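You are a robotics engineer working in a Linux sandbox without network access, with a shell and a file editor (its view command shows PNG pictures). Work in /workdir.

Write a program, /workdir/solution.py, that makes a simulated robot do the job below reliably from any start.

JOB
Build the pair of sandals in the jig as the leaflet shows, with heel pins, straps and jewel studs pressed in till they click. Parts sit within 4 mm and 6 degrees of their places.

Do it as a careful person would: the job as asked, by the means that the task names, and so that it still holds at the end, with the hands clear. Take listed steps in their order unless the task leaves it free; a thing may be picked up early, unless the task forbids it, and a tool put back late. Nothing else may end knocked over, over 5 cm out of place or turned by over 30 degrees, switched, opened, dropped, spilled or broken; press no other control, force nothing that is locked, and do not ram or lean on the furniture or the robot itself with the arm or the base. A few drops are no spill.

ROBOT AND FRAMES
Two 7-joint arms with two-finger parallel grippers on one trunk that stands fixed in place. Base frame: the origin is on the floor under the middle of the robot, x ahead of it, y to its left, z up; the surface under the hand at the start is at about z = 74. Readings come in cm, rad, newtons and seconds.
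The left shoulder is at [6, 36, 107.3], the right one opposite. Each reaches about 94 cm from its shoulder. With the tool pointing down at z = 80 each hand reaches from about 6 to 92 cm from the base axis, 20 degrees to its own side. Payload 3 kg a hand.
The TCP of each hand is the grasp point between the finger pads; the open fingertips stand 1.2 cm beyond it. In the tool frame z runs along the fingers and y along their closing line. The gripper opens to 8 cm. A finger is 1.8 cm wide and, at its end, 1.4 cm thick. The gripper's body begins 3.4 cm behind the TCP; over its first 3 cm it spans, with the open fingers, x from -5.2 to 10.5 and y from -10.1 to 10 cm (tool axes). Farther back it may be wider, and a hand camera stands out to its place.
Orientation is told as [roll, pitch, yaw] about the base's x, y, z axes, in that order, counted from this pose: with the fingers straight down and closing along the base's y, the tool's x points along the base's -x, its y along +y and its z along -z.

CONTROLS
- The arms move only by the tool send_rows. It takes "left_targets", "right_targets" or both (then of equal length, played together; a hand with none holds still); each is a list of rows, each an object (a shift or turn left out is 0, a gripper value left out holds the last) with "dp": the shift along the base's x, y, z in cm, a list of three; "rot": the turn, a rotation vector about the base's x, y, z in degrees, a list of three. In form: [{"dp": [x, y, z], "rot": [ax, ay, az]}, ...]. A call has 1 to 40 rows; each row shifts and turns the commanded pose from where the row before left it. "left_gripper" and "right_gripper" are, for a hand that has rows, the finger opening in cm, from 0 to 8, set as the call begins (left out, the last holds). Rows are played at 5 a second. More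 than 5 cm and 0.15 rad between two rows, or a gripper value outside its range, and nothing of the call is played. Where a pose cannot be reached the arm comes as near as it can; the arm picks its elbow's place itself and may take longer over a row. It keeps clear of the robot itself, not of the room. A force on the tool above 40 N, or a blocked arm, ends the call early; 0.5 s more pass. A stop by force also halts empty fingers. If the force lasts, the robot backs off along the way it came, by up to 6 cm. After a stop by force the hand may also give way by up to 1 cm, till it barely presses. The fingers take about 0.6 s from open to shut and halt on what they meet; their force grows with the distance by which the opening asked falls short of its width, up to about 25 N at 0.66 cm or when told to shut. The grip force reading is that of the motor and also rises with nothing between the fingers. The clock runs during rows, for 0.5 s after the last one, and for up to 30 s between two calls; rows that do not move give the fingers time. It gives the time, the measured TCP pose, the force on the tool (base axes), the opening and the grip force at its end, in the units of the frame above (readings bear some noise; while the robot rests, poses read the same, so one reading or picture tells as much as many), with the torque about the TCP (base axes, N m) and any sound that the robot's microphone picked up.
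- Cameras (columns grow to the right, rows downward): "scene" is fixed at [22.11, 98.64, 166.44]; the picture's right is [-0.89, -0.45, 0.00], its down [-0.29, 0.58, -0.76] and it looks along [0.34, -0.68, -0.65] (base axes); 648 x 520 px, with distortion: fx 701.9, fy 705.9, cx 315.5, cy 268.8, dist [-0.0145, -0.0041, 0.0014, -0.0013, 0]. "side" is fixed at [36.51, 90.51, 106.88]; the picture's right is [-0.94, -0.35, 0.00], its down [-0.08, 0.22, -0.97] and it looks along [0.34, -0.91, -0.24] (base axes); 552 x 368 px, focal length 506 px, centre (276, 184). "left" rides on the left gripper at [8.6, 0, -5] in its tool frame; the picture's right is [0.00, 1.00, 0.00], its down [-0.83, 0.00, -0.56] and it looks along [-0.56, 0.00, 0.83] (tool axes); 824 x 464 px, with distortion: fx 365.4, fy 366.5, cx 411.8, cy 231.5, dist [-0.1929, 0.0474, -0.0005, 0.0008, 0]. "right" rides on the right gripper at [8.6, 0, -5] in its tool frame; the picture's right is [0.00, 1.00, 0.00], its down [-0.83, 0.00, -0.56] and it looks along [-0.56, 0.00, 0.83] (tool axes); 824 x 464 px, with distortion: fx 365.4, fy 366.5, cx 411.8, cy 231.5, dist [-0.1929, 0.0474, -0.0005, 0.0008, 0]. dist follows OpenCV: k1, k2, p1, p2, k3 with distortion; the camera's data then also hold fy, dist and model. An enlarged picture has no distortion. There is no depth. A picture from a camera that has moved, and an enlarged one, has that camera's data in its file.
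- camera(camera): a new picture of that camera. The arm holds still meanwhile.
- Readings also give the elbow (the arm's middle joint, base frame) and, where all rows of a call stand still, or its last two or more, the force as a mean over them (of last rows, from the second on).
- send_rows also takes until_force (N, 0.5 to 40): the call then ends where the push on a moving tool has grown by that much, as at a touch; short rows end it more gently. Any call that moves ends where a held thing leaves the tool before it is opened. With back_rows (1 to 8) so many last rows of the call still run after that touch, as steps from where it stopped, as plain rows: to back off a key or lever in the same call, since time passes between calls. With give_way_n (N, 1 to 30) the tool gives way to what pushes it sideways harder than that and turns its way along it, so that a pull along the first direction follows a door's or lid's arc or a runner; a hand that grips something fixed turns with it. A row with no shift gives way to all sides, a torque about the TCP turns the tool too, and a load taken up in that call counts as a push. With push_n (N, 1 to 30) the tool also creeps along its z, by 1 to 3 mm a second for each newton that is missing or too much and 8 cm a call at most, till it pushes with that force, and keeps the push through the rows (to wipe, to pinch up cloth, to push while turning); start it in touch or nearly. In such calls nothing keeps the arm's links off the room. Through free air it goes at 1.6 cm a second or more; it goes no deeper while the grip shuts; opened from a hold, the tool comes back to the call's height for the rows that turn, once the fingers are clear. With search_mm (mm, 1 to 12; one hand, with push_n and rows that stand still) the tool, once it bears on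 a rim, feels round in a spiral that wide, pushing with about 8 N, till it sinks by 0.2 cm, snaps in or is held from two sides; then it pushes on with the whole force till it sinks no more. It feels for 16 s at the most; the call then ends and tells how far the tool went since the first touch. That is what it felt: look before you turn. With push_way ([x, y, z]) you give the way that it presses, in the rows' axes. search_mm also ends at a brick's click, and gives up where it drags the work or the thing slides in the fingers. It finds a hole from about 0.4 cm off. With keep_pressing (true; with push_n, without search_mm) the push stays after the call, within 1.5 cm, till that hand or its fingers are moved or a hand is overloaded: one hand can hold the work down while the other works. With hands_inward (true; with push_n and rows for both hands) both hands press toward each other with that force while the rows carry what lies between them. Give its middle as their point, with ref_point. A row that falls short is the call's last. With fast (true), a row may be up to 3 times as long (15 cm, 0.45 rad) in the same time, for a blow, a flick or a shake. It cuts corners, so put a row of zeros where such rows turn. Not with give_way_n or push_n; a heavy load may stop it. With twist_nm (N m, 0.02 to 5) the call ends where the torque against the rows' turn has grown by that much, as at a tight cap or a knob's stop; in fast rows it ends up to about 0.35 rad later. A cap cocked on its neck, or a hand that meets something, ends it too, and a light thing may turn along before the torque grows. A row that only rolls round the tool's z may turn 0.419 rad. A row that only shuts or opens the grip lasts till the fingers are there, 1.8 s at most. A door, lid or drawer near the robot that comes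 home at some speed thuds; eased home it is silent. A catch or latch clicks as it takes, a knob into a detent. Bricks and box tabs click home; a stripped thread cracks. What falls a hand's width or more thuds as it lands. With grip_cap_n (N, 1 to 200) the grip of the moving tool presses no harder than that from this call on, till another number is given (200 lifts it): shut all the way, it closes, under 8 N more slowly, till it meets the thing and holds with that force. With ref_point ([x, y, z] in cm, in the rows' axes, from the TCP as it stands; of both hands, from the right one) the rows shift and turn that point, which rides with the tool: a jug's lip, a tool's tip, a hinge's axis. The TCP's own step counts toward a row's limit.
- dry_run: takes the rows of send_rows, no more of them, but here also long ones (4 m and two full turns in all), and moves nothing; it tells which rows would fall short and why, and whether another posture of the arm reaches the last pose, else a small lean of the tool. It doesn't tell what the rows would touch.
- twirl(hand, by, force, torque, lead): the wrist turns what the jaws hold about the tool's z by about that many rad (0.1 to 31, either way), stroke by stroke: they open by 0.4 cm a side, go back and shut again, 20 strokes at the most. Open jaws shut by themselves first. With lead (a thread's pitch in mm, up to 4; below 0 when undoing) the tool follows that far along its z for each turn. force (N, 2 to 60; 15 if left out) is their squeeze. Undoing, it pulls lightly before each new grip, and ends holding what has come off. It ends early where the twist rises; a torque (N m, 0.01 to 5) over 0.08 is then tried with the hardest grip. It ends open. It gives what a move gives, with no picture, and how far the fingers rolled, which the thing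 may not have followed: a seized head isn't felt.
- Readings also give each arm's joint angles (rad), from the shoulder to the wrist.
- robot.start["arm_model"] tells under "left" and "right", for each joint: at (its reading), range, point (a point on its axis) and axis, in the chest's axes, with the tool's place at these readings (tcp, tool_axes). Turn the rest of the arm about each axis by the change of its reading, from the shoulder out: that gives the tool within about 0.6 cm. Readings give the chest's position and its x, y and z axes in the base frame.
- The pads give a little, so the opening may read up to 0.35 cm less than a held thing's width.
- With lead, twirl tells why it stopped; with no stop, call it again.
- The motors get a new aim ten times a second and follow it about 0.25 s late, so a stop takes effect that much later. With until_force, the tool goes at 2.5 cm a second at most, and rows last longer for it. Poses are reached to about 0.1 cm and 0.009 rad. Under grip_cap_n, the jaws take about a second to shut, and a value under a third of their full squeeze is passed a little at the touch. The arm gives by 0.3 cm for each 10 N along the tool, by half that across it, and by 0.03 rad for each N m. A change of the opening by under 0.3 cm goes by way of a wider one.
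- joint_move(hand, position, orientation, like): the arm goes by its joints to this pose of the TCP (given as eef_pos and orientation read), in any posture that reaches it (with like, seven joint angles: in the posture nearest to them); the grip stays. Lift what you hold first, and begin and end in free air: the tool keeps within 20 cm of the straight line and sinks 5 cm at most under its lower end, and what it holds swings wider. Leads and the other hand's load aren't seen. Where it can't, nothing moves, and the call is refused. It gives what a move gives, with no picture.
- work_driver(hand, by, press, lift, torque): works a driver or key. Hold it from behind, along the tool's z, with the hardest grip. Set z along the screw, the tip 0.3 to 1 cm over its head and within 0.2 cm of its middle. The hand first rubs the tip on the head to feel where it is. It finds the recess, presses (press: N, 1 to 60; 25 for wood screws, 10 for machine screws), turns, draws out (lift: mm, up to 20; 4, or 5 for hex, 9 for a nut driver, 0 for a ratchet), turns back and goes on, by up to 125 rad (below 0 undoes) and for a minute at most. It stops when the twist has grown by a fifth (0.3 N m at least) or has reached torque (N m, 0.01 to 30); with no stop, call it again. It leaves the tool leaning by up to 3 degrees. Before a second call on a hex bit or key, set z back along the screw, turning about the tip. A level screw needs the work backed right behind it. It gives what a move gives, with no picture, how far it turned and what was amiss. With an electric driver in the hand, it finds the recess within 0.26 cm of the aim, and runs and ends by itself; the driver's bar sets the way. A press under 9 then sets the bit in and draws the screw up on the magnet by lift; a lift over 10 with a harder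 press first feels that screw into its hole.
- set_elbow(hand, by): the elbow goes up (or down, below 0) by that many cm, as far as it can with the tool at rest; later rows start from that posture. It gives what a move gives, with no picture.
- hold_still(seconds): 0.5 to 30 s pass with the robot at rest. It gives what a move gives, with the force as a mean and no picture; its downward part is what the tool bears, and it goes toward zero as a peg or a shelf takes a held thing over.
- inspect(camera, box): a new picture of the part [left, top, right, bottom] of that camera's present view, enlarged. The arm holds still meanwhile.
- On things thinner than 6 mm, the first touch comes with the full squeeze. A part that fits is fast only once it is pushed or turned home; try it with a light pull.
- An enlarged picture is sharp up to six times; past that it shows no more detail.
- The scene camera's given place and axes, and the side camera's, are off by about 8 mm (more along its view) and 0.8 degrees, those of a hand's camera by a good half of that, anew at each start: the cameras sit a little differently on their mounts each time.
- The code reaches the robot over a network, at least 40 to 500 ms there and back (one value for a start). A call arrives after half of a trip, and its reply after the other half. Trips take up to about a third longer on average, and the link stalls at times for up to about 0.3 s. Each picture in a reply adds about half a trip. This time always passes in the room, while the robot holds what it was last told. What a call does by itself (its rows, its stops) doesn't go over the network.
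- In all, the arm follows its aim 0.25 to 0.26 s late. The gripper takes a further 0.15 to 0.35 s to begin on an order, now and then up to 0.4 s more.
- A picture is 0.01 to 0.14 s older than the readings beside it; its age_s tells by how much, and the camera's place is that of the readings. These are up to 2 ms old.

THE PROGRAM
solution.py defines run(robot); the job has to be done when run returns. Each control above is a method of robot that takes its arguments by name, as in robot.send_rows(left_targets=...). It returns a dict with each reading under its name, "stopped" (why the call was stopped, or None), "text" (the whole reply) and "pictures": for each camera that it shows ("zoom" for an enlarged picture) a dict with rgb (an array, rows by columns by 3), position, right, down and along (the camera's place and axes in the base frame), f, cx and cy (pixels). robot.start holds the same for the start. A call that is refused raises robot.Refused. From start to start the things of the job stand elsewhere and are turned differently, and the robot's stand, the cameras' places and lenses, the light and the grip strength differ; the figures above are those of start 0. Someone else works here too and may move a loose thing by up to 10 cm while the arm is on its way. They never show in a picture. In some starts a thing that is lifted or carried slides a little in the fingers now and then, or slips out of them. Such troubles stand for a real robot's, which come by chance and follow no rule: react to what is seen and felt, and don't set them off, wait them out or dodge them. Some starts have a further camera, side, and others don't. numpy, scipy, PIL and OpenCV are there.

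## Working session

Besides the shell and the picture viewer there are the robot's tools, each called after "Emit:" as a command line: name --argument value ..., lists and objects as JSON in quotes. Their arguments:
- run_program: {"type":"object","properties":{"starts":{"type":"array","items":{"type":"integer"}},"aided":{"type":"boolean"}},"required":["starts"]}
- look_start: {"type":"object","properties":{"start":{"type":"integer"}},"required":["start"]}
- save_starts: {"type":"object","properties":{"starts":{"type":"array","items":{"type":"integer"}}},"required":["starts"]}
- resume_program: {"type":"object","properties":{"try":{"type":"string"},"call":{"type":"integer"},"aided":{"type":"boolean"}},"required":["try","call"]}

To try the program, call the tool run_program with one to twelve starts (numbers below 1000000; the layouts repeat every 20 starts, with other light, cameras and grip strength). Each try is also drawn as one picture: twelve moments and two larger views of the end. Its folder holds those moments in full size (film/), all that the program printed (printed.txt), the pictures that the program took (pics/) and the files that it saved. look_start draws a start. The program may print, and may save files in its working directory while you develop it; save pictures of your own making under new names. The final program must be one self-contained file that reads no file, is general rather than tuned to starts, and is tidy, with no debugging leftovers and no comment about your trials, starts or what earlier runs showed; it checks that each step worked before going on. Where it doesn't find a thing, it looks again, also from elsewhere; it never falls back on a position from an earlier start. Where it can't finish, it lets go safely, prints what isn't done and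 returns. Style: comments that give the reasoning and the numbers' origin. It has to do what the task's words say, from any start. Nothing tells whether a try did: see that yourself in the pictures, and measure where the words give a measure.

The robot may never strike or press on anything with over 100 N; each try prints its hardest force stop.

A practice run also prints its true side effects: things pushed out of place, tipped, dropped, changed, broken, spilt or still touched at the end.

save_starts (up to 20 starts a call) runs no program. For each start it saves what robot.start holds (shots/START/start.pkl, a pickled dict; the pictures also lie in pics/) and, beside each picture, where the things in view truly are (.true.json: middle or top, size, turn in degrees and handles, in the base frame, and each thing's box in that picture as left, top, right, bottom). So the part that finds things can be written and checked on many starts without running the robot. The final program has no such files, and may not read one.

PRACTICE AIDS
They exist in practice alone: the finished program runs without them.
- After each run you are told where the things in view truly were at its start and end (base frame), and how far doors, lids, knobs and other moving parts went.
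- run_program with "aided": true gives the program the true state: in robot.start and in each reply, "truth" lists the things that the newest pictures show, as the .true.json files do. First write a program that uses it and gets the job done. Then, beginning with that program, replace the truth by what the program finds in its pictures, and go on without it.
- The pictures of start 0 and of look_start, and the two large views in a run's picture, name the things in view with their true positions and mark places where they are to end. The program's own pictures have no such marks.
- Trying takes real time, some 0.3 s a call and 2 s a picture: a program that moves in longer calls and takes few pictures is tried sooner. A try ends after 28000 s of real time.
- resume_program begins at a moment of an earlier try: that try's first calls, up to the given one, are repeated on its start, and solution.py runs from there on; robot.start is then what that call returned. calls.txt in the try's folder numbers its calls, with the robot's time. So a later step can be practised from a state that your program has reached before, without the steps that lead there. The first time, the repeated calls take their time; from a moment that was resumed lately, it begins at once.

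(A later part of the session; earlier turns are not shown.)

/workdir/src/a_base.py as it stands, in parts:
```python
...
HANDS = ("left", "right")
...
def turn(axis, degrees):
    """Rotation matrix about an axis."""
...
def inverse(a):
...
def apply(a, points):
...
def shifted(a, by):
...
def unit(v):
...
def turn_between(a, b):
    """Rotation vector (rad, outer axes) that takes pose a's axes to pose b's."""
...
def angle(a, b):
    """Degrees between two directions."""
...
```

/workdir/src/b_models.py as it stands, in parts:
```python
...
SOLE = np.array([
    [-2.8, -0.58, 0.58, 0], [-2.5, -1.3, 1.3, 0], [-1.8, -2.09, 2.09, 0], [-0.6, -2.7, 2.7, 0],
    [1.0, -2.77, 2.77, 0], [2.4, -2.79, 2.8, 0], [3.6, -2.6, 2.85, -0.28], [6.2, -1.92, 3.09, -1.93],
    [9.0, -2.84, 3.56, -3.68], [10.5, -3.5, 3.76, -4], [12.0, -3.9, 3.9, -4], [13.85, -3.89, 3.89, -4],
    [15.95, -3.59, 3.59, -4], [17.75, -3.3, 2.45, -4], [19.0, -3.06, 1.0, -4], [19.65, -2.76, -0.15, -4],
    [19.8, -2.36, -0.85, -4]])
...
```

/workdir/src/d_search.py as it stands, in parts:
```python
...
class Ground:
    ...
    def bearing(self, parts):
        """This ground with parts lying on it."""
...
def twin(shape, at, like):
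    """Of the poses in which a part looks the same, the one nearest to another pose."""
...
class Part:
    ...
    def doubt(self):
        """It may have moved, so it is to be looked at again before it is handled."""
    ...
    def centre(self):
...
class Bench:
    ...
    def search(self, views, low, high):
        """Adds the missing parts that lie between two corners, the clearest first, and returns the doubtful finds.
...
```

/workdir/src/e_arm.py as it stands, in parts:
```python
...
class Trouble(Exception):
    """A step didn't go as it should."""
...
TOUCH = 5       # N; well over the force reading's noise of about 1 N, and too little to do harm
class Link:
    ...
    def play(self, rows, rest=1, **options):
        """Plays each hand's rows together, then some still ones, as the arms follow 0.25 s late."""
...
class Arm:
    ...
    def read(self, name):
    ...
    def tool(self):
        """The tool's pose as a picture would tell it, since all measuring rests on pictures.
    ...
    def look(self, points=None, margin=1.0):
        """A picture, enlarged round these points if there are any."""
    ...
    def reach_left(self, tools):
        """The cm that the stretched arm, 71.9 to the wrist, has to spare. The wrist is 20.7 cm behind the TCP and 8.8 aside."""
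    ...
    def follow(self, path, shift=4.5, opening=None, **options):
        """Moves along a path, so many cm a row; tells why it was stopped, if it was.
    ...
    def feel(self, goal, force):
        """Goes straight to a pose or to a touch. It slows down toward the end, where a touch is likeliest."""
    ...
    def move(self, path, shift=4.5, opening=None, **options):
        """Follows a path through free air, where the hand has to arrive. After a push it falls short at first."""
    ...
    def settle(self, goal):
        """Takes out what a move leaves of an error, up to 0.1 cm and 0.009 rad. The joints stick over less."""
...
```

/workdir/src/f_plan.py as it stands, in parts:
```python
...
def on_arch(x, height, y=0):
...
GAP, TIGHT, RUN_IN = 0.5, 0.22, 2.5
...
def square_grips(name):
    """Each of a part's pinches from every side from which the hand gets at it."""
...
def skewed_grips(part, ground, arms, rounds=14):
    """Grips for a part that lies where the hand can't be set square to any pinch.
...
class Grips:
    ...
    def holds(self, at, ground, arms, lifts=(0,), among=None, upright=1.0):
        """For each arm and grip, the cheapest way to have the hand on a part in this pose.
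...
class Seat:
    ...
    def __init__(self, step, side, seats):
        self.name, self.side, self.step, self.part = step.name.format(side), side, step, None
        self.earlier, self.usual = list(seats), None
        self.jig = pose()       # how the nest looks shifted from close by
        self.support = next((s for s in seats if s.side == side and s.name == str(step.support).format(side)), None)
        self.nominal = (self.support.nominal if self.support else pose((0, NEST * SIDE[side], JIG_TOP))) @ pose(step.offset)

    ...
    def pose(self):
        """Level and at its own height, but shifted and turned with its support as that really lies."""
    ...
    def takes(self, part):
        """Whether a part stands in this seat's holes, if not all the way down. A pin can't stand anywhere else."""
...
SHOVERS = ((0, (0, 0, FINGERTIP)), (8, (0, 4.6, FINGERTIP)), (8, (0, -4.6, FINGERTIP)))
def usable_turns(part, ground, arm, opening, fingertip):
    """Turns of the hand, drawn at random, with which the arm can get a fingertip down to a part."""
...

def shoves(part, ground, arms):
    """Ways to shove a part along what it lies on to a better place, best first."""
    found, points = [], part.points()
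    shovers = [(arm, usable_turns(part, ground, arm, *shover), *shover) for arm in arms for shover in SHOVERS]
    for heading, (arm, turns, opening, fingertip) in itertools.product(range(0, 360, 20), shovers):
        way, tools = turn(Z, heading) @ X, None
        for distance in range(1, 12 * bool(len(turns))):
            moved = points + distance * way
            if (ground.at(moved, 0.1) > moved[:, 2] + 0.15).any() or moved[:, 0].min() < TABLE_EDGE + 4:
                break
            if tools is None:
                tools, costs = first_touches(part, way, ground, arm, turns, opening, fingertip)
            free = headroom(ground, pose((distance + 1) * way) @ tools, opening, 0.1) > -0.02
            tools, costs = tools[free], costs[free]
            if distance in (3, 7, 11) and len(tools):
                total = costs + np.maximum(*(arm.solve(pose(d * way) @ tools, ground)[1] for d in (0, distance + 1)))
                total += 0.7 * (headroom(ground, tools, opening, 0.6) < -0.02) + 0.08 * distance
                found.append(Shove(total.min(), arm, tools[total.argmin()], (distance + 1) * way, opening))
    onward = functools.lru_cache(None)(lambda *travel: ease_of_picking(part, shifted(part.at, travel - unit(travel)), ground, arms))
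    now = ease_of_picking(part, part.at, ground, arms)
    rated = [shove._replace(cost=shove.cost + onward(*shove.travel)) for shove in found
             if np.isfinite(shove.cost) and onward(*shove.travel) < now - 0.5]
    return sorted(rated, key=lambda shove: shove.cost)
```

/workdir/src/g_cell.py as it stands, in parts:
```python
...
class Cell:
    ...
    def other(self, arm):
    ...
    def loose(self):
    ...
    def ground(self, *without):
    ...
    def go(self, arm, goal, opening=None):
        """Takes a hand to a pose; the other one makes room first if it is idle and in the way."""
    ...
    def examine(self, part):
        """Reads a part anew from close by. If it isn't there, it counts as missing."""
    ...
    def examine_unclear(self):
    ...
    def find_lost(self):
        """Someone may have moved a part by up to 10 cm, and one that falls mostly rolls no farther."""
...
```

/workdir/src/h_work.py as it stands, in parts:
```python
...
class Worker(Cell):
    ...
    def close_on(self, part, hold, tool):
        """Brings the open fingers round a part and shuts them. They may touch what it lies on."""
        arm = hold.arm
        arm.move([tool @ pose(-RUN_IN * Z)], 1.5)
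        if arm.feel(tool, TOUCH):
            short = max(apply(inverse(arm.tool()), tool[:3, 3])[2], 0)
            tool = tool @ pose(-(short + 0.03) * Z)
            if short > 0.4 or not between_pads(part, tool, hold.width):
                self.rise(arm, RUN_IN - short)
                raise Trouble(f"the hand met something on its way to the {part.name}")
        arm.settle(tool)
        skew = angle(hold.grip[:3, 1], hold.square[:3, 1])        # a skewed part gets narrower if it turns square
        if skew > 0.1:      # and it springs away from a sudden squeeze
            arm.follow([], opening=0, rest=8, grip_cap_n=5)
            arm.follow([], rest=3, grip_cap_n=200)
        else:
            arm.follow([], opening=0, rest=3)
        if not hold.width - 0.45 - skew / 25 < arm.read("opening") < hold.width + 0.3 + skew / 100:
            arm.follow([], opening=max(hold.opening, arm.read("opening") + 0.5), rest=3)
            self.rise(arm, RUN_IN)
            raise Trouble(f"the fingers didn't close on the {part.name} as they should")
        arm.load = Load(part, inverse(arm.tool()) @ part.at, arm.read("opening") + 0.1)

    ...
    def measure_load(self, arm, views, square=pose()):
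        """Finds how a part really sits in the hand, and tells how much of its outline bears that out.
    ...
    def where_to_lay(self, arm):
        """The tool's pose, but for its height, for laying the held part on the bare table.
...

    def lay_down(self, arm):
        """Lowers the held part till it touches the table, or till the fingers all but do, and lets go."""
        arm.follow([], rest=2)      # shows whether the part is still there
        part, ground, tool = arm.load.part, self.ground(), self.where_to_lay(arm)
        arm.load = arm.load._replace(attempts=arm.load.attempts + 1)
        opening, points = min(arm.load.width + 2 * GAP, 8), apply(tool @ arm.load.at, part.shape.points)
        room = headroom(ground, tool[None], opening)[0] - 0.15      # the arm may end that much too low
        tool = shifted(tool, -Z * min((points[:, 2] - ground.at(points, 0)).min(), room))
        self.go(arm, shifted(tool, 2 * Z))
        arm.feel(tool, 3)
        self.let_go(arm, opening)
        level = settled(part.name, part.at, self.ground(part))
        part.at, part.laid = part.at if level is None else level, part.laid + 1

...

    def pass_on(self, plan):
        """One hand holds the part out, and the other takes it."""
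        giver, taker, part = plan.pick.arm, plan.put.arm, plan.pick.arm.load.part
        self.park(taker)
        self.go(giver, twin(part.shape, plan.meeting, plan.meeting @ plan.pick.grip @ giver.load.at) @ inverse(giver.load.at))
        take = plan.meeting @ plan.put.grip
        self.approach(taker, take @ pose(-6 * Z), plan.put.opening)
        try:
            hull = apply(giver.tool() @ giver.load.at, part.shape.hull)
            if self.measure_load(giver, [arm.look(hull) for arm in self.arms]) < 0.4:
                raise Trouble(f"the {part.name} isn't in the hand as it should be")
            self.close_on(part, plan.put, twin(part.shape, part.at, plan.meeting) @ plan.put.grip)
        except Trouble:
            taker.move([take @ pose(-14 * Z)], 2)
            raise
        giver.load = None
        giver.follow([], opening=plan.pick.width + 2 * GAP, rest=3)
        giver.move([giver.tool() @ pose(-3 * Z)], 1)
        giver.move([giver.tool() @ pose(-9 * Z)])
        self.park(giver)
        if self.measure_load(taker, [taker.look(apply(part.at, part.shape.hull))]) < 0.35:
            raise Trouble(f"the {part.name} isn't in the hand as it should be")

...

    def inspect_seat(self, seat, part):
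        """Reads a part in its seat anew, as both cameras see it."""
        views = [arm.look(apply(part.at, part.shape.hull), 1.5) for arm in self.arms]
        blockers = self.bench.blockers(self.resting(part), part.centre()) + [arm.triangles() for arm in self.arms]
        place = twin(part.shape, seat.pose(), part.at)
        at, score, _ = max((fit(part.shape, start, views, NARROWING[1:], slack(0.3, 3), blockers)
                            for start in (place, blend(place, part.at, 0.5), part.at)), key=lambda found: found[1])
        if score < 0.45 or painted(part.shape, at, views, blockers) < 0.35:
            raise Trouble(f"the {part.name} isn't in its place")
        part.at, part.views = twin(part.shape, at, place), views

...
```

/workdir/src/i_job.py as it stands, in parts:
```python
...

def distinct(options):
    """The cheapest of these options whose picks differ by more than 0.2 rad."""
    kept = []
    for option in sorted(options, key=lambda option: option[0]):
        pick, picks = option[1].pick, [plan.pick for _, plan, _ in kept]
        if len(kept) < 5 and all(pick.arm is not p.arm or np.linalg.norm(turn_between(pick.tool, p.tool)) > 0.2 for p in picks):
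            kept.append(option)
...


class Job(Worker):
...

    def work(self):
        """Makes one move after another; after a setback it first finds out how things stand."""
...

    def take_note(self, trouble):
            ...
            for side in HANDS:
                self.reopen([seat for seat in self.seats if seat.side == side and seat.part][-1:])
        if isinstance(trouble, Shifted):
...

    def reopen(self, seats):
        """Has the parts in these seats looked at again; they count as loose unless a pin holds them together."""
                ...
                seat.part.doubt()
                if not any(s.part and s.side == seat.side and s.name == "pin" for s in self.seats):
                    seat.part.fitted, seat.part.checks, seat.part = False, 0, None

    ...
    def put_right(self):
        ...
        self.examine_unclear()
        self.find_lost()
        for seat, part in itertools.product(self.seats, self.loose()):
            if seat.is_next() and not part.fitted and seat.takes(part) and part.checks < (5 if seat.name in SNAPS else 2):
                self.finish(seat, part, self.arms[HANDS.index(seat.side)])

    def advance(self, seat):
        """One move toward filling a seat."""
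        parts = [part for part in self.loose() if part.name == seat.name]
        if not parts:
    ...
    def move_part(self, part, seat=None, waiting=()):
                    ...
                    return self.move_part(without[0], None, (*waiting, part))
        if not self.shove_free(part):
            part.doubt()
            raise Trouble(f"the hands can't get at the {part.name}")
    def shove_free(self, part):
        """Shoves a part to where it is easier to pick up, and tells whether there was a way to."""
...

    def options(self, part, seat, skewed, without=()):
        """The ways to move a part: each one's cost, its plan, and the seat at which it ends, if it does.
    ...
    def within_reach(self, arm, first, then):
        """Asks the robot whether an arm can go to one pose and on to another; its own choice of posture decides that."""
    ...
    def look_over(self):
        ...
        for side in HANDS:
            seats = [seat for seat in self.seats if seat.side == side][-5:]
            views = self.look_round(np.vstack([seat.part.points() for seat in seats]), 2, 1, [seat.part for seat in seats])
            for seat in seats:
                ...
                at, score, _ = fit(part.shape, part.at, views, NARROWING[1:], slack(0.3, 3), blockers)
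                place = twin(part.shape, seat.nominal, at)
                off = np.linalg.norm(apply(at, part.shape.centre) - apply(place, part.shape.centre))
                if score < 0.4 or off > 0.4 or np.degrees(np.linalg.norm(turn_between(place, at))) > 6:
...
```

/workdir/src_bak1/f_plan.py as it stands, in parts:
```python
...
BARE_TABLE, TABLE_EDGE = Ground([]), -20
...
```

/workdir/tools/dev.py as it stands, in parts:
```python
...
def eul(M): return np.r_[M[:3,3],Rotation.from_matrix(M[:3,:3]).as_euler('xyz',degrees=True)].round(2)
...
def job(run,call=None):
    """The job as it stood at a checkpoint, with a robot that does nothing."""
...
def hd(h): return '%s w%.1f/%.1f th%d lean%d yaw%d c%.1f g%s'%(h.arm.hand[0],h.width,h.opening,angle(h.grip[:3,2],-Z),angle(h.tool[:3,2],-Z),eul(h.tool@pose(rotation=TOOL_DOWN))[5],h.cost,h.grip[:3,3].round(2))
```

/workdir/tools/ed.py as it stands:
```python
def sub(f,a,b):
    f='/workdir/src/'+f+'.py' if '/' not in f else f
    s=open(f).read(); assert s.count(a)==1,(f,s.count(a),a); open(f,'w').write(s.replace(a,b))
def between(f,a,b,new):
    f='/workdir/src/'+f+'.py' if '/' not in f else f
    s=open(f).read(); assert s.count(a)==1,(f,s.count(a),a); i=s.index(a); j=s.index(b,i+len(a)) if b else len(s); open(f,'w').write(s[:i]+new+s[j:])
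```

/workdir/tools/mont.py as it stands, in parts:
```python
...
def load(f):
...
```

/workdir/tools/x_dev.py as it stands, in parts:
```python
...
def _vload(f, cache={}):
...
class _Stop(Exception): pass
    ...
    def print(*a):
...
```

```bash
cd /workdir/tools; export OMP_NUM_THREADS=1 PYTHONPATH=$PYTHONPATH:/workdir/tools; cat > t5.py <<'E'
from dev import *
import dev
j=job('029_start163',150)
ims=[]
for n in ('v046','v047','v075','v076'):
    v=dev._vload('/workdir/runs/029_start163/%s.pkl'%n); print(n,v.hand,eul(v.pose))
    ims.append(cv2.resize(np.ascontiguousarray(v.rgb[::-1,::-1]),(824,464)))
cv2.imwrite('/workdir/view/a.png',np.vstack([np.hstack(ims[i:i+2]) for i in (0,2)])[...,::-1])
p=min([q for q in j.loose() if q.name=='heel tip'],key=lambda q:np.linalg.norm(q.centre()[:2]-(39,25)))
g=j.ground(p); G=skewed_grips(p,g,j.arms)
O=sorted([(h.cost+G.costs[h.number],h) for h in G.holds(p.at,g,j.arms).values()],key=lambda o:o[0]); print(len(O))
for c,h in O[:6]: print('    %.1f'%c,hd(h),'skew%d'%(angle(h.grip[:3,1],h.square[:3,1])),'reach %.1f'%h.arm.reach_left(h.tool[None])[0],h.joints.round(2))
for c,pl,_ in distinct(j.options(p,None,True)):
    h=pl.pick; print('opt %.1f'%c,hd(h),'skew%d'%(angle(h.grip[:3,1],h.square[:3,1])),'roll %.0f'%(90-angle(h.tool[:3,1],Z)),[apply(inverse(h.grip),np.array([x,0,z])).round(2) for x in (-1.2,1.2) for z in (0.6,1.43)])
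print(len(j.options(p,None,False)))
S=shoves(p,g,j.arms); print([(round(s.cost,1),s.travel.round(1),s.opening) for s in S[:5]])
E
python t5.py
```

```text
v046 left [ 30.95  33.73   8.82 121.38  -7.38  39.13]
v047 left [ 32.    32.76   5.68 121.22  -7.82  39.1 ]
v075 right [ 26.78 -20.58  23.42 134.75  -0.07   4.91]
v076 left [ 29.62  32.22  18.4  124.66   0.37  69.47]
145
    6.7 l w0.6/1.6 th24 lean24 yaw-48 c3.9 g[-1.43 -0.28  2.38] skew10 reach 0.9 [-0.14  1.36  0.18  0.78  0.14  0.66 -1.05]
    6.8 l w0.6/1.6 th24 lean23 yaw-45 c4.0 g[-1.66 -0.47  2.25] skew7 reach 0.8 [-0.14  1.37  0.18  0.77  0.15  0.69 -1.  ]
    6.8 l w0.6/1.6 th24 lean24 yaw-46 c4.0 g[-1.66 -0.46  2.25] skew8 reach 0.8 [-0.14  1.37  0.18  0.77  0.15  0.69 -1.02]
    6.9 l w0.6/1.6 th23 lean23 yaw-44 c4.1 g[-1.67 -0.48  2.25] skew6 reach 0.7 [-0.14  1.37  0.18  0.75  0.15  0.71 -0.99]
    7.0 l w0.6/1.6 th24 lean24 yaw-45 c4.2 g[-1.65 -0.45  2.27] skew7 reach 0.6 [-0.14  1.38  0.18  0.74  0.17  0.72 -1.02]
    7.0 l w0.6/1.6 th23 lean23 yaw-45 c4.2 g[-1.67 -0.47  2.25] skew7 reach 0.6 [-0.13  1.38  0.17  0.74  0.15  0.72 -1.  ]
opt 13.2 l w0.6/1.6 th41 lean41 yaw149 c4.1 g[-1.51 -0.2   2.47] skew5 roll 6 [array([-0.97, -0.06,  1.64]), array([-0.42,  0.02,  1.02]), array([0.03, 1.81, 2.76]), array([0.58, 1.89, 2.14])]
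opt 13.3 l w0.6/1.6 th25 lean25 yaw-54 c4.0 g[-1.15 -0.21  2.45] skew15 roll 8 [array([ 0.7 , -0.06,  1.73]), array([0.35, 0.06, 0.98]), array([-1.13, -1.49,  2.34]), array([-1.48, -1.37,  1.6 ])]
0
[]
```

View /workdir/view/a.png

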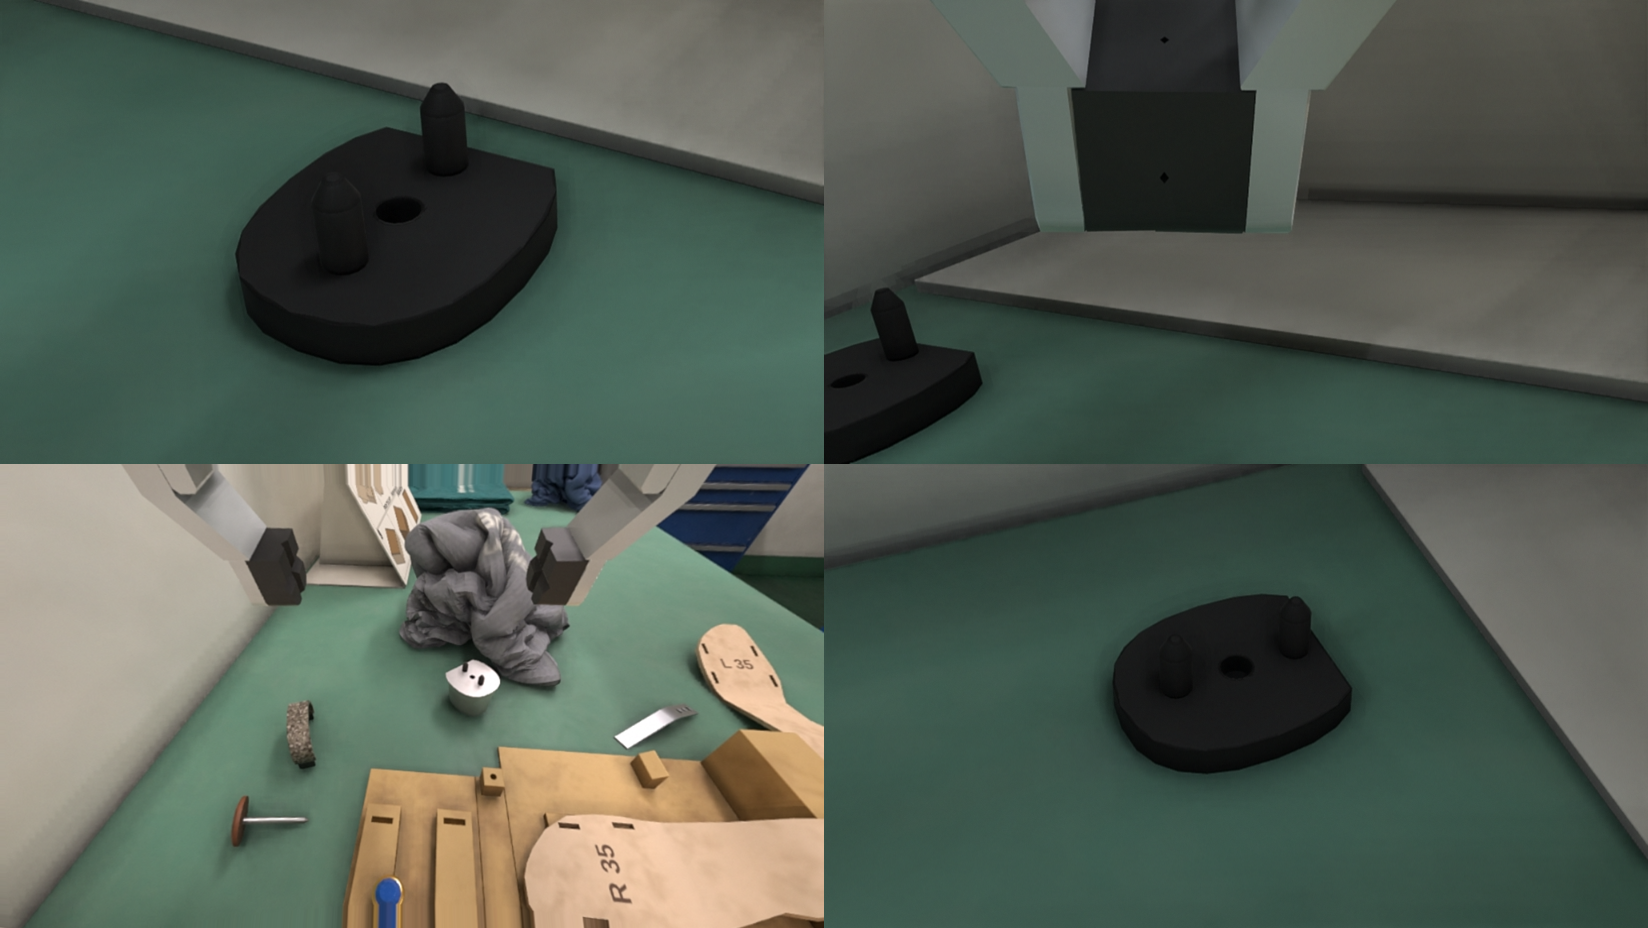

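```bash
cd /workdir; cat > tools/moved.py <<'E'
import re,glob,numpy as np
num=lambda s:np.array([float(x) for x in s.split()])
for f in sorted(glob.glob('/workdir/runs/0[12]*/log.txt')):
    L=open(f).read().split('\n'); plan=None
    for i,l in enumerate(L):
        m=re.search(r'PLAN ([a-z ]+) \[([^\]]+)\] -> .*? ([lr] w\S+ th\d+ lean\d+)',l)
        if m: plan=m
        if 'Setback' in l and plan and ("doesn't lie" in l or "didn't close" in l or 'met something' in l) and 'sandal' not in l:
            a=num(plan[2]); 
            for k in L[i:i+400]:
                n=re.search(r'PLAN ([a-z ]+) \[([^\]]+)\]',k)
                if n and n[1]==plan[1]:
                    b=num(n[2]); d=b-a
                    print(f.split('/')[3],l.split()[0],plan[1],plan[3],a[:3].round(1),'d',d[:3].round(1),'%.1f'%np.linalg.norm(d[:2]),'turn %.0f'%((d[5]+180)%360-180),l.split('Setback:')[1][-28:]); break
E
python tools/moved.py | cut -c1-170
```

```text
024_start67 503 tall strap r w2.5/3.5 th33 lean33 [ 41.3 -30.5   1. ] d [-0.3  1.1  0.2] 1.2 turn -159 he tall strap as they should
026_start125 165 heel l w5.3/6.3 th0 lean0 [27.7 12.6  0.4] d [ 0.7 -2.9  0. ] 3.0 turn -1 e heel doesn't lie as it did
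026_start126 238 heel r w5.6/6.6 th0 lean0 [ 29.9 -37.3   0. ] d [ 7.5 -1.  -0. ] 7.6 turn -4 e heel doesn't lie as it did
026_start128 104 heel tip l w3.0/4.0 th8 lean8 [24.5 14.4  0.3] d [ 3.6 -5.6  0.1] 6.7 turn -2 el tip doesn't lie as it did
027_start138 796 stud r w2.0/3.0 th0 lean6 [ -5.8 -27.5   0.6] d [-4.1  6.8 -0. ] 7.9 turn 139 e stud doesn't lie as it did
028_start158 329 heel r w5.6/6.6 th0 lean0 [ 23.9 -17.4   0.4] d [-2.3  1.6  0. ] 2.8 turn 1 e heel doesn't lie as it did
028_start167 716 tall strap r w2.4/3.4 th34 lean34 [ 41.3 -30.5   1. ] d [-0.2  0.5  0.3] 0.6 turn -123 he tall strap as they should
029_start137 250 heel l w5.1/6.1 th0 lean0 [27.7 11.5  0.4] d [-1.1  2.8  0. ] 3.0 turn -3 e heel doesn't lie as it did
029_start165 333 right sole l w5.6/6.6 th0 lean14 [-13.    8.6   1.5] d [-2.3  4.2  0. ] 4.8 turn 7 t sole doesn't lie as it did
029_start197 219 heel l w5.1/6.1 th0 lean0 [27.7 11.5  0.4] d [1.1 2.8 0.1] 3.1 turn -1 e heel doesn't lie as it did
```

```bash
cd /workdir; sed -n 150,162p runs/029_start163/calls.txt | cut -c1-150; cat > solution.py <<'E'
def run(robot):
    def show(tag):
        r = robot.camera(camera="left")
        print(tag, r["left_eef_pos"] if "left_eef_pos" in r else "", [(t["name"], t["centre"], t["yaw"]) for t in r["truth"] if t["name"] == "heel tip"] if isinstance(r["truth"], list) else r["truth"])
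    show("before closing")
    robot.send_rows(left_targets=[{}] * 8, left_gripper=0.0, grip_cap_n=5)
    show("after closing")
E
```

```text
150 288.8 s dry_run
151 289.1 s dry_run
152 295.4 s send_rows
153 295.6 s inspect
154 297.4 s send_rows
155 300.3 s send_rows
156 301.4 s send_rows
157 302.5 s send_rows
158 305.8 s send_rows
159 307.1 s send_rows
160 309.0 s send_rows
161 309.2 s inspect
162 310.6 s send_rows
```

Emit:
resume_program --try "029_start163" --call 157 --aided true

```text
start 163: the program ran to its end; ended at 306 s after 3 calls; force stops 0; side effects: none; picture: runs/030_start163/film.png
truly, at the start (base frame, cm): heel tip middle [79.5, 16.0, 75.3], turned 0.0 degrees; pegged heel middle [78.8, 24.3, 76.6], turned 6.0 degrees; left slotted sole middle [61.1, 28.5, 77.3], turned 0.0 degrees; bent shank middle [72.5, 37.5, 75.8], turned 77.0 degrees; left footbed middle [53.9, 12.5, 76.6], turned -44.0 degrees; heel tip middle [91.2, 36.7, 74.9], turned -87.0 degrees; pegged heel middle [74.9, -31.6, 76.2], turned -51.0 degrees; right slotted sole middle [61.1, -4.5, 77.3], turned 0.0 degrees; bent shank middle [55.8, -30.0, 74.1], turned 29.0 degrees; right footbed middle [61.1, -15.6, 77.2], turned 0.0 degrees; padded heel pin middle [71.9, 6.8, 75.4], turned 101.0 degrees; tall silver strap middle [66.5, 45.0, 77.2], turned -56.0 degrees; low glitter strap middle [72.8, 53.2, 75.9], turned -103.0 degrees; jewel stud middle [52.0, 51.2, 74.8], turned 23.0 degrees; padded heel pin middle [90.8, -17.1, 74.9], turned 97.0 degrees; tall silver strap middle [72.9, 14.7, 77.2], turned -140.0 degrees
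truly, at the end (base frame, cm): heel tip middle [79.5, 16.0, 75.3], turned 0.0 degrees; pegged heel middle [78.8, 24.3, 76.6], turned 6.0 degrees; left slotted sole middle [61.1, 28.5, 77.3], turned 0.0 degrees; bent shank middle [72.5, 37.5, 75.8], turned 77.0 degrees; left footbed middle [43.6, -33.0, 75.7], turned -90.0 degrees; heel tip middle [98.4, 38.4, 74.9], turned -86.0 degrees; pegged heel middle [74.9, -31.6, 76.2], turned -51.0 degrees; right slotted sole middle [61.1, -4.5, 77.3], turned 0.0 degrees; bent shank middle [55.8, -30.0, 74.1], turned 29.0 degrees; right footbed middle [61.1, -15.6, 77.2], turned 0.0 degrees; padded heel pin middle [43.8, 28.9, 74.9], turned -97.0 degrees; tall silver strap middle [66.5, 45.0, 77.2], turned -56.0 degrees; low glitter strap middle [72.8, 53.2, 75.9], turned -103.0 degrees; jewel stud middle [52.0, 51.2, 74.8], turned 23.0 degrees; padded heel pin middle [90.8, -17.1, 74.9], turned 97.0 degrees; tall silver strap middle [43.6, 57.2, 76.8], turned 90.0 degrees
before closing  [('heel tip', [79.5, 16.0, 75.3], 0.0), ('heel tip', [98.4, 38.4, 74.9], -86.0)]
after closing  [('heel tip', [79.5, 16.0, 75.3], 0.0), ('heel tip', [98.4, 38.4, 74.9], -86.0)]
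```

```bash
cd /workdir; grep -h " closed " runs/0[12]*/log.txt | awk '{for(i=1;i<=NF;i++) if($i=="closed"){ if($(i+3)<1.0) print $(i+3), $(i+1), $(i+5)}}' | sort -n | awk '{k=sprintf("%.1f",$1); a[k]=a[k]" "$2} END{for(k in a) print k":"a[k]}'; cat > tools/fstat.py <<'E'
import re,glob,numpy as np
np.set_printoptions(precision=2,suppress=True,linewidth=200)
num=lambda s:np.array([float(x) for x in s.split()])
R=[];S=[]
for f in sorted(glob.glob('/workdir/runs/02*/log.txt')):
    t=open(f).read()
    F=[num(m) for m in re.findall(r'final look_over \S+ \S+ \[([^\]]+)\]',t)]
    for k in F:
        if abs(k[0])<1 and abs(k[2]-5.45)<0.35: k[1]=abs(k[1])-5; k[2]-=5.4; R.append((f.split('/')[3],k))
    for m in re.findall(r'support \[([^\]]+)\] part',t):
        k=num(m)
        if abs(k[0])<1 and abs(k[2]-5.45)<0.3: k[1]=abs(k[1])-5; k[2]-=5.4; S.append((f.split('/')[3],k))
for A in (R,S):
    K=np.array([k for _,k in A]); print(len(K),'mean',K.mean(0),'sd',K.std(0))
    for key in (lambda k:np.hypot(k[0],k[1]),lambda k:k[2],lambda k:abs(k[5]),lambda k:abs(k[3])):
        print([(n[:12],k) for n,k in sorted(A,key=lambda a:-key(a[1]))[:3]])
E
python tools/fstat.py
```

```text
0.4: 0.36 0.36 0.37 0.38 0.39 0.41 0.25
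0.5: 0.14 0.37 0.33 0.32 0.32 0.33 0.34 0.35 0.36 0.37 0.38
0.6: 0.0 0.38 0.39 0.4 0.41 0.41 0.41 0.42 0.42 0.43 0.43 0.43 0.43 0.44 0.45 0.45 0.45 0.45 0.45 0.46 0.46 0.46 0.46 0.46 0.46 0.47 0.47 0.47 0.47 0.48 0.48 0.48 0.48 0.48 0.49 0.49 0.49 0.49 0.49 0.49 0.5 0.5 0.5 0.51 0.51 0.53 0.54
0.2: 0.06 0.1 0.14 0.15
0.3: 0.31 0.38 0.1
46 mean [-0.01 -0.03  0.05  0.01 -0.06 -0.22] sd [0.07 0.12 0.06 0.29 0.19 0.59]
[('029_start137', array([ 0.07, -0.7 ,  0.36,  1.08,  0.83, -3.11])), ('028_start167', array([-0.15,  0.1 ,  0.04, -0.02, -0.13,  0.11])), ('028_start158', array([-0.13, -0.12,  0.01,  0.13, -0.19, -1.02]))]
[('029_start137', array([ 0.07, -0.7 ,  0.36,  1.08,  0.83, -3.11])), ('029_start197', array([ 0.04,  0.04,  0.12,  0.67, -0.09, -0.39])), ('029_start165', array([-0.02, -0.07,  0.1 ,  0.23, -0.23, -0.5 ]))]
[('029_start137', array([ 0.07, -0.7 ,  0.36,  1.08,  0.83, -3.11])), ('028_start158', array([-0.13, -0.12,  0.01,  0.13, -0.19, -1.02])), ('024_start91', array([-0.08, -0.14, -0.01, -0.16,  0.11, -0.95]))]
[('029_start137', array([ 0.07, -0.7 ,  0.36,  1.08,  0.83, -3.11])), ('026_start128', array([ 0.08,  0.  , -0.01, -0.91, -0.2 , -0.2 ])), ('029_start197', array([ 0.04,  0.04,  0.12,  0.67, -0.09, -0.39]))]
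185 mean [-0.04 -0.04  0.03  0.02 -0.17 -0.1 ] sd [0.07 0.09 0.05 0.14 0.13 0.48]
[('029_start137', array([ 0.04, -0.59,  0.25,  0.65,  0.29, -2.72])), ('026_start126', array([-0.14, -0.2 , -0.04,  0.1 , -0.23,  0.36])), ('026_start126', array([ 0.06, -0.23,  0.08, -0.07,  0.06, -0.66]))]
[('029_start178', array([-0.16, -0.07,  0.26, -0.17,  0.38, -0.58])), ('029_start137', array([ 0.04, -0.59,  0.25,  0.65,  0.29, -2.72])), ('027_start138', array([-0.04, -0.11,  0.19,  0.05,  0.12, -0.89]))]
[('029_start137', array([ 0.04, -0.59,  0.25,  0.65,  0.29, -2.72])), ('024_start91', array([-0.01, -0.19,  0.06,  0.12, -0.1 , -1.1 ])), ('026_start130', array([ 0.05, -0.09,  0.  , -0.05, -0.27,  0.99]))]
[('029_start137', array([ 0.04, -0.59,  0.25,  0.65,  0.29, -2.72])), ('029_start137', array([-0.04, -0.09,  0.05,  0.5 , -0.07, -0.54])), ('029_start171', array([ 0.08, -0.05,  0.04,  0.47, -0.14, -0.83]))]
```

```bash
cd /workdir/tools; export OMP_NUM_THREADS=1 PYTHONPATH=$PYTHONPATH:/workdir/tools; python - <<'E'
from ed import *
between('f_plan','def shoves(part, ground, arms):','            if tools is None:','''def free_travel(part, way, ground):
    """How many cm, up to 11, a part can slide one way before it meets something or nears the table's edge."""
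    points = part.points()
    for distance in range(11):
        moved = points + (distance + 1) * way
        if (ground.at(moved, 0.1) > moved[:, 2] + 0.15).any() or moved[:, 0].min() < TABLE_EDGE + 4:
            return distance
    return 11


def shoves(part, ground, arms):
    """Ways to shove a part along what it lies on to a better place, best first."""
    found = []
    shovers = [(arm, usable_turns(part, ground, arm, *shover), *shover) for arm in arms for shover in SHOVERS]
    for heading, (arm, turns, opening, fingertip) in itertools.product(range(0, 360, 20), shovers):
        way, tools = turn(Z, heading) @ X, None
        for distance in range(1, 1 + free_travel(part, way, ground) * bool(len(turns))):
''')
s=open('/workdir/src/f_plan.py').read().rstrip('\n')
s+='''


# ---------------------------------------------------------------- raking a part in from beyond reach

Stroke = collections.namedtuple("Stroke", "cost rake plan travel")
TOE = on_arch(SOLE[-1, 0], 0)


def raking_poses(part, rake, ground):
    """Poses of a sole or footbed whose toe is tilted down behind a part, with a cost, and the stroke toward the robot.

    From a tilt of 30 degrees on, the underside pushes the part along rather than down. The toe keeps 0.4 cm clear.
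    """
    middle, top, covered = apply(part.at, part.shape.middle), part.points()[:, 2].max(), ground.bearing([part])
    for heading in range(-45, 46, 15):
        way = turn(Z, heading) @ X
        travel = -way * free_travel(part, -way, ground)
        for tilt, beyond, beside in itertools.product((45, 37, 30), (4.5, 3, 1.8), (0, -1.5, 1.5)) if travel[0] < -3 else ():
            at = pose(middle + beyond * way + beside * np.cross(Z, way), turn(Z, heading) @ turn(Y, tilt)) @ pose(-TOE)
            points = apply(at, rake.shape.points)
            rise = Z * (0.4 - (points[:, 2] - covered.at(points, 0.2)).min())
            swept = points + rise + np.outer(np.linspace(0, 1, 6), travel)[:, None]
            if swept[..., 2].min() < top - 0.5 and (swept[..., 2] > ground.at(swept, 1.1) + 0.2).all():
                yield (45 - tilt) / 10 + abs(beside) / 2 + swept[..., 2].min() + travel[0] / 3, shifted(at, rise), travel


def strokes(part, rake, ground, arms):
    """Ways to pick up a sole or footbed and draw a part nearer with it."""
    grips, covered, found = square_grips(rake.name), ground.bearing([part]), []
    picks = grips.holds(rake.at, covered, arms)
    among = np.unique([number for _, number in picks]).astype(int)
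    for cost, at, travel in sorted(raking_poses(part, rake, ground), key=lambda found: found[0])[:40 * bool(picks)]:
        starts = grips.holds(at, covered, arms, among=among)
        ends = grips.holds(shifted(at, travel), ground, arms, among=among) if starts else {}
        plans = grips.plans(picks, {key: hold for key, hold in starts.items() if key in ends})
        found += [Stroke(cost + plan.cost, rake, plan, travel) for plan in sorted(plans, key=lambda plan: plan.cost)[:1]]
    return found
'''
open('/workdir/src/f_plan.py','w').write(s)

sub('h_work','''        if not hold.width - 0.45 - skew / 25 < arm.read("opening") < hold.width + 0.3 + skew / 100:''',
'''        least = hold.width - 0.45 - skew / 25 * (hold.width > 1)
        if not least < arm.read("opening") < hold.width + 0.3 + skew / 100:''')
sub('h_work','''    def lay_down(self, arm):
        """Lowers the held part till it touches the table, or till the fingers all but do, and lets go."""
        arm.follow([], rest=2)      # shows whether the part is still there
        part, ground, tool = arm.load.part, self.ground(), self.where_to_lay(arm)
''','''    def lay_down(self, arm, at=None):
        """Lowers the held part till it touches, or till the fingers all but do, and lets go."""
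        arm.follow([], rest=2)      # shows whether the part is still there
        part, ground = arm.load.part, self.ground()
        tool = self.where_to_lay(arm) if at is None else at @ inverse(arm.load.at)
''')
sub('h_work','''    def pass_on(self, plan):''','''    def rake(self, part, stroke):
        """Draws a part nearer with a sole or footbed, and puts that back where it was."""
        rake, arm, home = stroke.rake, stroke.plan.pick.arm, stroke.rake.at
        rake.doubt()
        self.pick(rake, stroke.plan.pick)
        start = stroke.plan.put.tool @ inverse(stroke.plan.put.grip)
        self.go(arm, shifted(start, 4 * Z) @ inverse(arm.load.at))
        if self.measure_load(arm, [arm.look()]) < 0.35:
            raise Trouble(f"the {rake.name} isn't in the hand as it should be")
        part.doubt()
        arm.feel(start @ inverse(arm.load.at), TOUCH)
        first = arm.tool()
        arm.follow([shifted(first, stroke.travel)], 0.3, until_force=8)
        part.at = shifted(part.at, 0.9 * (arm.tool() - first)[:3, 3] * (1, 1, 0))       # the toe starts a little behind it
        arm.move([shifted(arm.tool(), 5 * Z - unit(stroke.travel))], 1)
        self.measure_load(arm, [arm.look()])
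        self.lay_down(arm, home)

    def pass_on(self, plan):''')
sub('h_work','''    def inspect_seat(self, seat, part):''','''    def put_back(self, sandal):
        """Takes a pinned sandal by the sole's heel end, lifts it over the jig's rails and stops, and sets it in its nest."""
        sole, footbed = sandal[2], sandal[4]
        change, grips = footbed.part.at @ inverse(footbed.nominal), square_grips(sole.name)
        for seat in sandal:
            seat.part.at = change @ seat.nominal
        ground, across = self.ground(*(seat.part for seat in sandal[2:6])), np.nonzero(grips.widths > 5.5)[0]
        plans = grips.plans(*(grips.holds(at, ground, self.arms, among=across, upright=3) for at in (sole.part.at, sole.nominal)))
        _, pick, put, _ = min(plans, key=lambda plan: plan.cost)
        arm, above = pick.arm, shifted(put.tool, 1.2 * Z)
        footbed.part.doubt()
        self.go(arm, shifted(pick.tool @ pose(-RUN_IN * Z), 3 * Z), pick.opening)
        self.close_on(sole.part, pick, pick.tool)
        arm.load = None         # whatever happens, it is let go here
        try:
            arm.follow([shifted(pick.tool, 1.2 * Z), above], 0.3, until_force=15)
            arm.settle(above)
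            arm.feel(shifted(put.tool, -0.1 * Z), TOUCH)
            for seat in sandal:
                seat.part.at = seat.nominal
        finally:
            arm.follow([], opening=pick.opening, rest=3)
        self.rise(arm, RUN_IN)

    def inspect_seat(self, seat, part):''')
sub('i_job','''        self.find_lost()
        for seat, part in''','''        self.find_lost()
        for sandal in filter(astray, map(self.sandal, HANDS)):
            sandal[0].resets += 1
            self.examine(sandal[4].part)
            if astray(sandal):
                self.put_back(sandal)
                self.examine_unclear()
        for seat, part in''')
sub('i_job','''def distinct(options):''','''def astray(sandal):
    """Whether a pinned sandal is out of its nest, and is yet to be put back; that is tried three times.

    It can hop onto the rails, which are 0.3 cm high, when a catch takes. The nest has 0.1 cm of play.
    """
    if len(sandal) < 6 or sandal[0].resets > 3:
        return False
    place, at = sandal[4].nominal, sandal[4].part.at
    x, y, z = (at - place)[:3, 3]
    return np.hypot(x, y) > 0.3 or z > 0.22 or np.degrees(np.linalg.norm(turn_between(place, at))) > 2.5


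def distinct(options):''')
sub('i_job','''    def work(self):''','''    def sandal(self, side):
        """A sandal's filled seats, in the leaflet's order."""
        return [seat for seat in self.seats if seat.side == side and seat.part]

    def work(self):''')
sub('i_job','self.reopen([seat for seat in self.seats if seat.side == side and seat.part][-1:])','self.reopen(self.sandal(side)[-1:])')
sub('i_job','''                if not any(s.part and s.side == seat.side and s.name == "pin" for s in self.seats):''','''                if "pin" not in [filled.name for filled in self.sandal(seat.side)]:''')
sub('i_job','''            seats = [seat for seat in self.seats if seat.side == side][-5:]
''','''            seats = self.sandal(side)[4:]
''')
sub('i_job','''                place = twin(part.shape, seat.nominal, at)
''','''                part.at, place = at if score > 0.4 else part.at, twin(part.shape, seat.nominal, at)
                if astray(self.sandal(side)):
                    raise Trouble(f"the {side} sandal is out of its nest")
''')
sub('i_job','''        if not self.shove_free(part):
            part.doubt()''','''        if not self.shove_free(part) and not self.rake_in(part):
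            part.doubt()''')
sub('i_job','''    def options(self, part, seat, skewed, without=()):''','''    def rake_in(self, part):
        """Draws a part nearer with a loose sole or footbed, and tells whether there was a way to."""
        rakes = [other for other in self.loose() if other is not part and other.name.endswith(("sole", "footbed"))]
        found = [stroke for rake in rakes for stroke in strokes(part, rake, self.ground(part, rake), self.arms)]
        for stroke in sorted(found, key=lambda stroke: stroke.cost)[:8]:
            if self.within_reach(stroke.plan.pick.arm, stroke.plan.pick.tool, stroke.plan.put.tool):
                self.rake(part, stroke)
                return True
        return False

    def options(self, part, seat, skewed, without=()):''')
sub('f_plan','''        self.earlier, self.usual = list(seats), None
''','''        self.earlier, self.usual, self.resets = list(seats), None, 0
''')
E
cat > t9.py <<'E'
from dev import *
j=job('029_start163',230)
p=min([q for q in j.loose() if q.name=='heel tip'],key=lambda q:np.linalg.norm(q.centre()[:2]-(46,26))); at0=p.at.copy()
for xy in ((45.9,26.07),(47.5,24),(44,33),(41.1,-24),(46,-26),(44,-35)):
  p.at=pose((*xy,0),at0[:3,:3]); print(xy)
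  for rake in [o for o in j.loose() if o.name.endswith(('sole','footbed'))]:
    t=time.time(); g=j.ground(p,rake); S=sorted(strokes(p,rake,g,j.arms),key=lambda s:s.cost)
    print(' ',rake.name,eul(rake.at)[[0,1,2,5]],len(list(raking_poses(p,rake,g))),len(S),'%.1fs'%(time.time()-t))
    for s in S[:1]: print('     %.1f'%s.cost,hd(s.plan.pick),'|',hd(s.plan.put)[:36],eul(s.plan.put.tool@inverse(s.plan.put.grip)),s.travel.round(1))
E
python t9.py; grep -n "class Part" -A32 ../src/d_search.py
```

```text
(45.9, 26.07)
  left sole [-0.01 16.52  5.    0.  ] 21 0 0.8s
  left footbed [ -9.02 -36.39   0.92 -90.31] 22 0 0.9s
  right sole [ -0.01 -16.51   4.99  -0.04] 27 0 0.8s
  right footbed [ -0.04 -27.6    5.03  -0.01] 28 0 0.8s
(47.5, 24)
  left sole [-0.01 16.52  5.    0.  ] 0 0 0.3s
  left footbed [ -9.02 -36.39   0.92 -90.31] 0 0 0.4s
  right sole [ -0.01 -16.51   4.99  -0.04] 0 0 0.3s
  right footbed [ -0.04 -27.6    5.03  -0.01] 0 0 0.3s
(44, 33)
  left sole [-0.01 16.52  5.    0.  ] 121 0 0.6s
  left footbed [ -9.02 -36.39   0.92 -90.31] 123 0 0.7s
  right sole [ -0.01 -16.51   4.99  -0.04] 124 0 0.6s
  right footbed [ -0.04 -27.6    5.03  -0.01] 128 0 0.7s
(41.1, -24)
  left sole [-0.01 16.52  5.    0.  ] 0 0 0.2s
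  left footbed [ -9.02 -36.39   0.92 -90.31] 0 0 0.3s
  right sole [ -0.01 -16.51   4.99  -0.04] 0 0 0.2s
  right footbed [ -0.04 -27.6    5.03  -0.01] 0 0 0.2s
(46, -26)
  left sole [-0.01 16.52  5.    0.  ] 0 0 0.2s
  left footbed [ -9.02 -36.39   0.92 -90.31] 0 0 0.3s
  right sole [ -0.01 -16.51   4.99  -0.04] 0 0 0.2s
  right footbed [ -0.04 -27.6    5.03  -0.01] 0 0 0.3s
(44, -35)
  left sole [-0.01 16.52  5.    0.  ] 0 0 0.2s
  left footbed [ -9.02 -36.39   0.92 -90.31] 0 0 0.3s
  right sole [ -0.01 -16.51   4.99  -0.04] 0 0 0.2s
  right footbed [ -0.04 -27.6    5.03  -0.01] 0 0 0.2s
287:class Part:
288-    """One part of the kit where it was last seen, with the share of its outline that was found there."""
289-
290-    def __init__(self, name, at, score=0, views=()):
291-        self.name, self.shape, self.at, self.score, self.views = name, SHAPES[name], at, score, list(views)
292-        self.fitted = self.examined = False
293-        self.laid = 0           # how often it has been laid aside
294-        self.checks = 0         # how often it has been checked in a seat since it was put there
295-        self.failures = []      # the grips that went wrong on it
296-
297-    def doubt(self):
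298-        """It may have moved, so it is to be looked at again before it is handled."""
299-        self.score, self.examined = 0, False
300-
301-    def adopt(self, reading):
302-        self.name, self.shape, self.at, self.score, self.views = reading.name, reading.shape, reading.at, reading.score, reading.views
303-
304-    def points(self):
305-        return apply(self.at, self.shape.points)
306-
307-    def triangles(self):
308-        return apply(self.at, self.shape.triangles)
309-
310-    def centre(self):
311-        return apply(self.at, self.shape.centre)
312-
313-    def overlaps(self, other):
314-        """Whether one of the two takes up room of the other, as two readings of one thing do."""
315-        far = np.linalg.norm(self.centre() - other.centre()) > self.shape.radius + other.shape.radius
316-        if far or set(self.shape.paint).isdisjoint(other.shape.paint):
317-            return False
318-        a, b = self.points(), other.points()
319-        return max((cKDTree(a).query(b)[0] < 0.3).mean(), (cKDTree(b).query(a)[0] < 0.3).mean()) > 0.17
```

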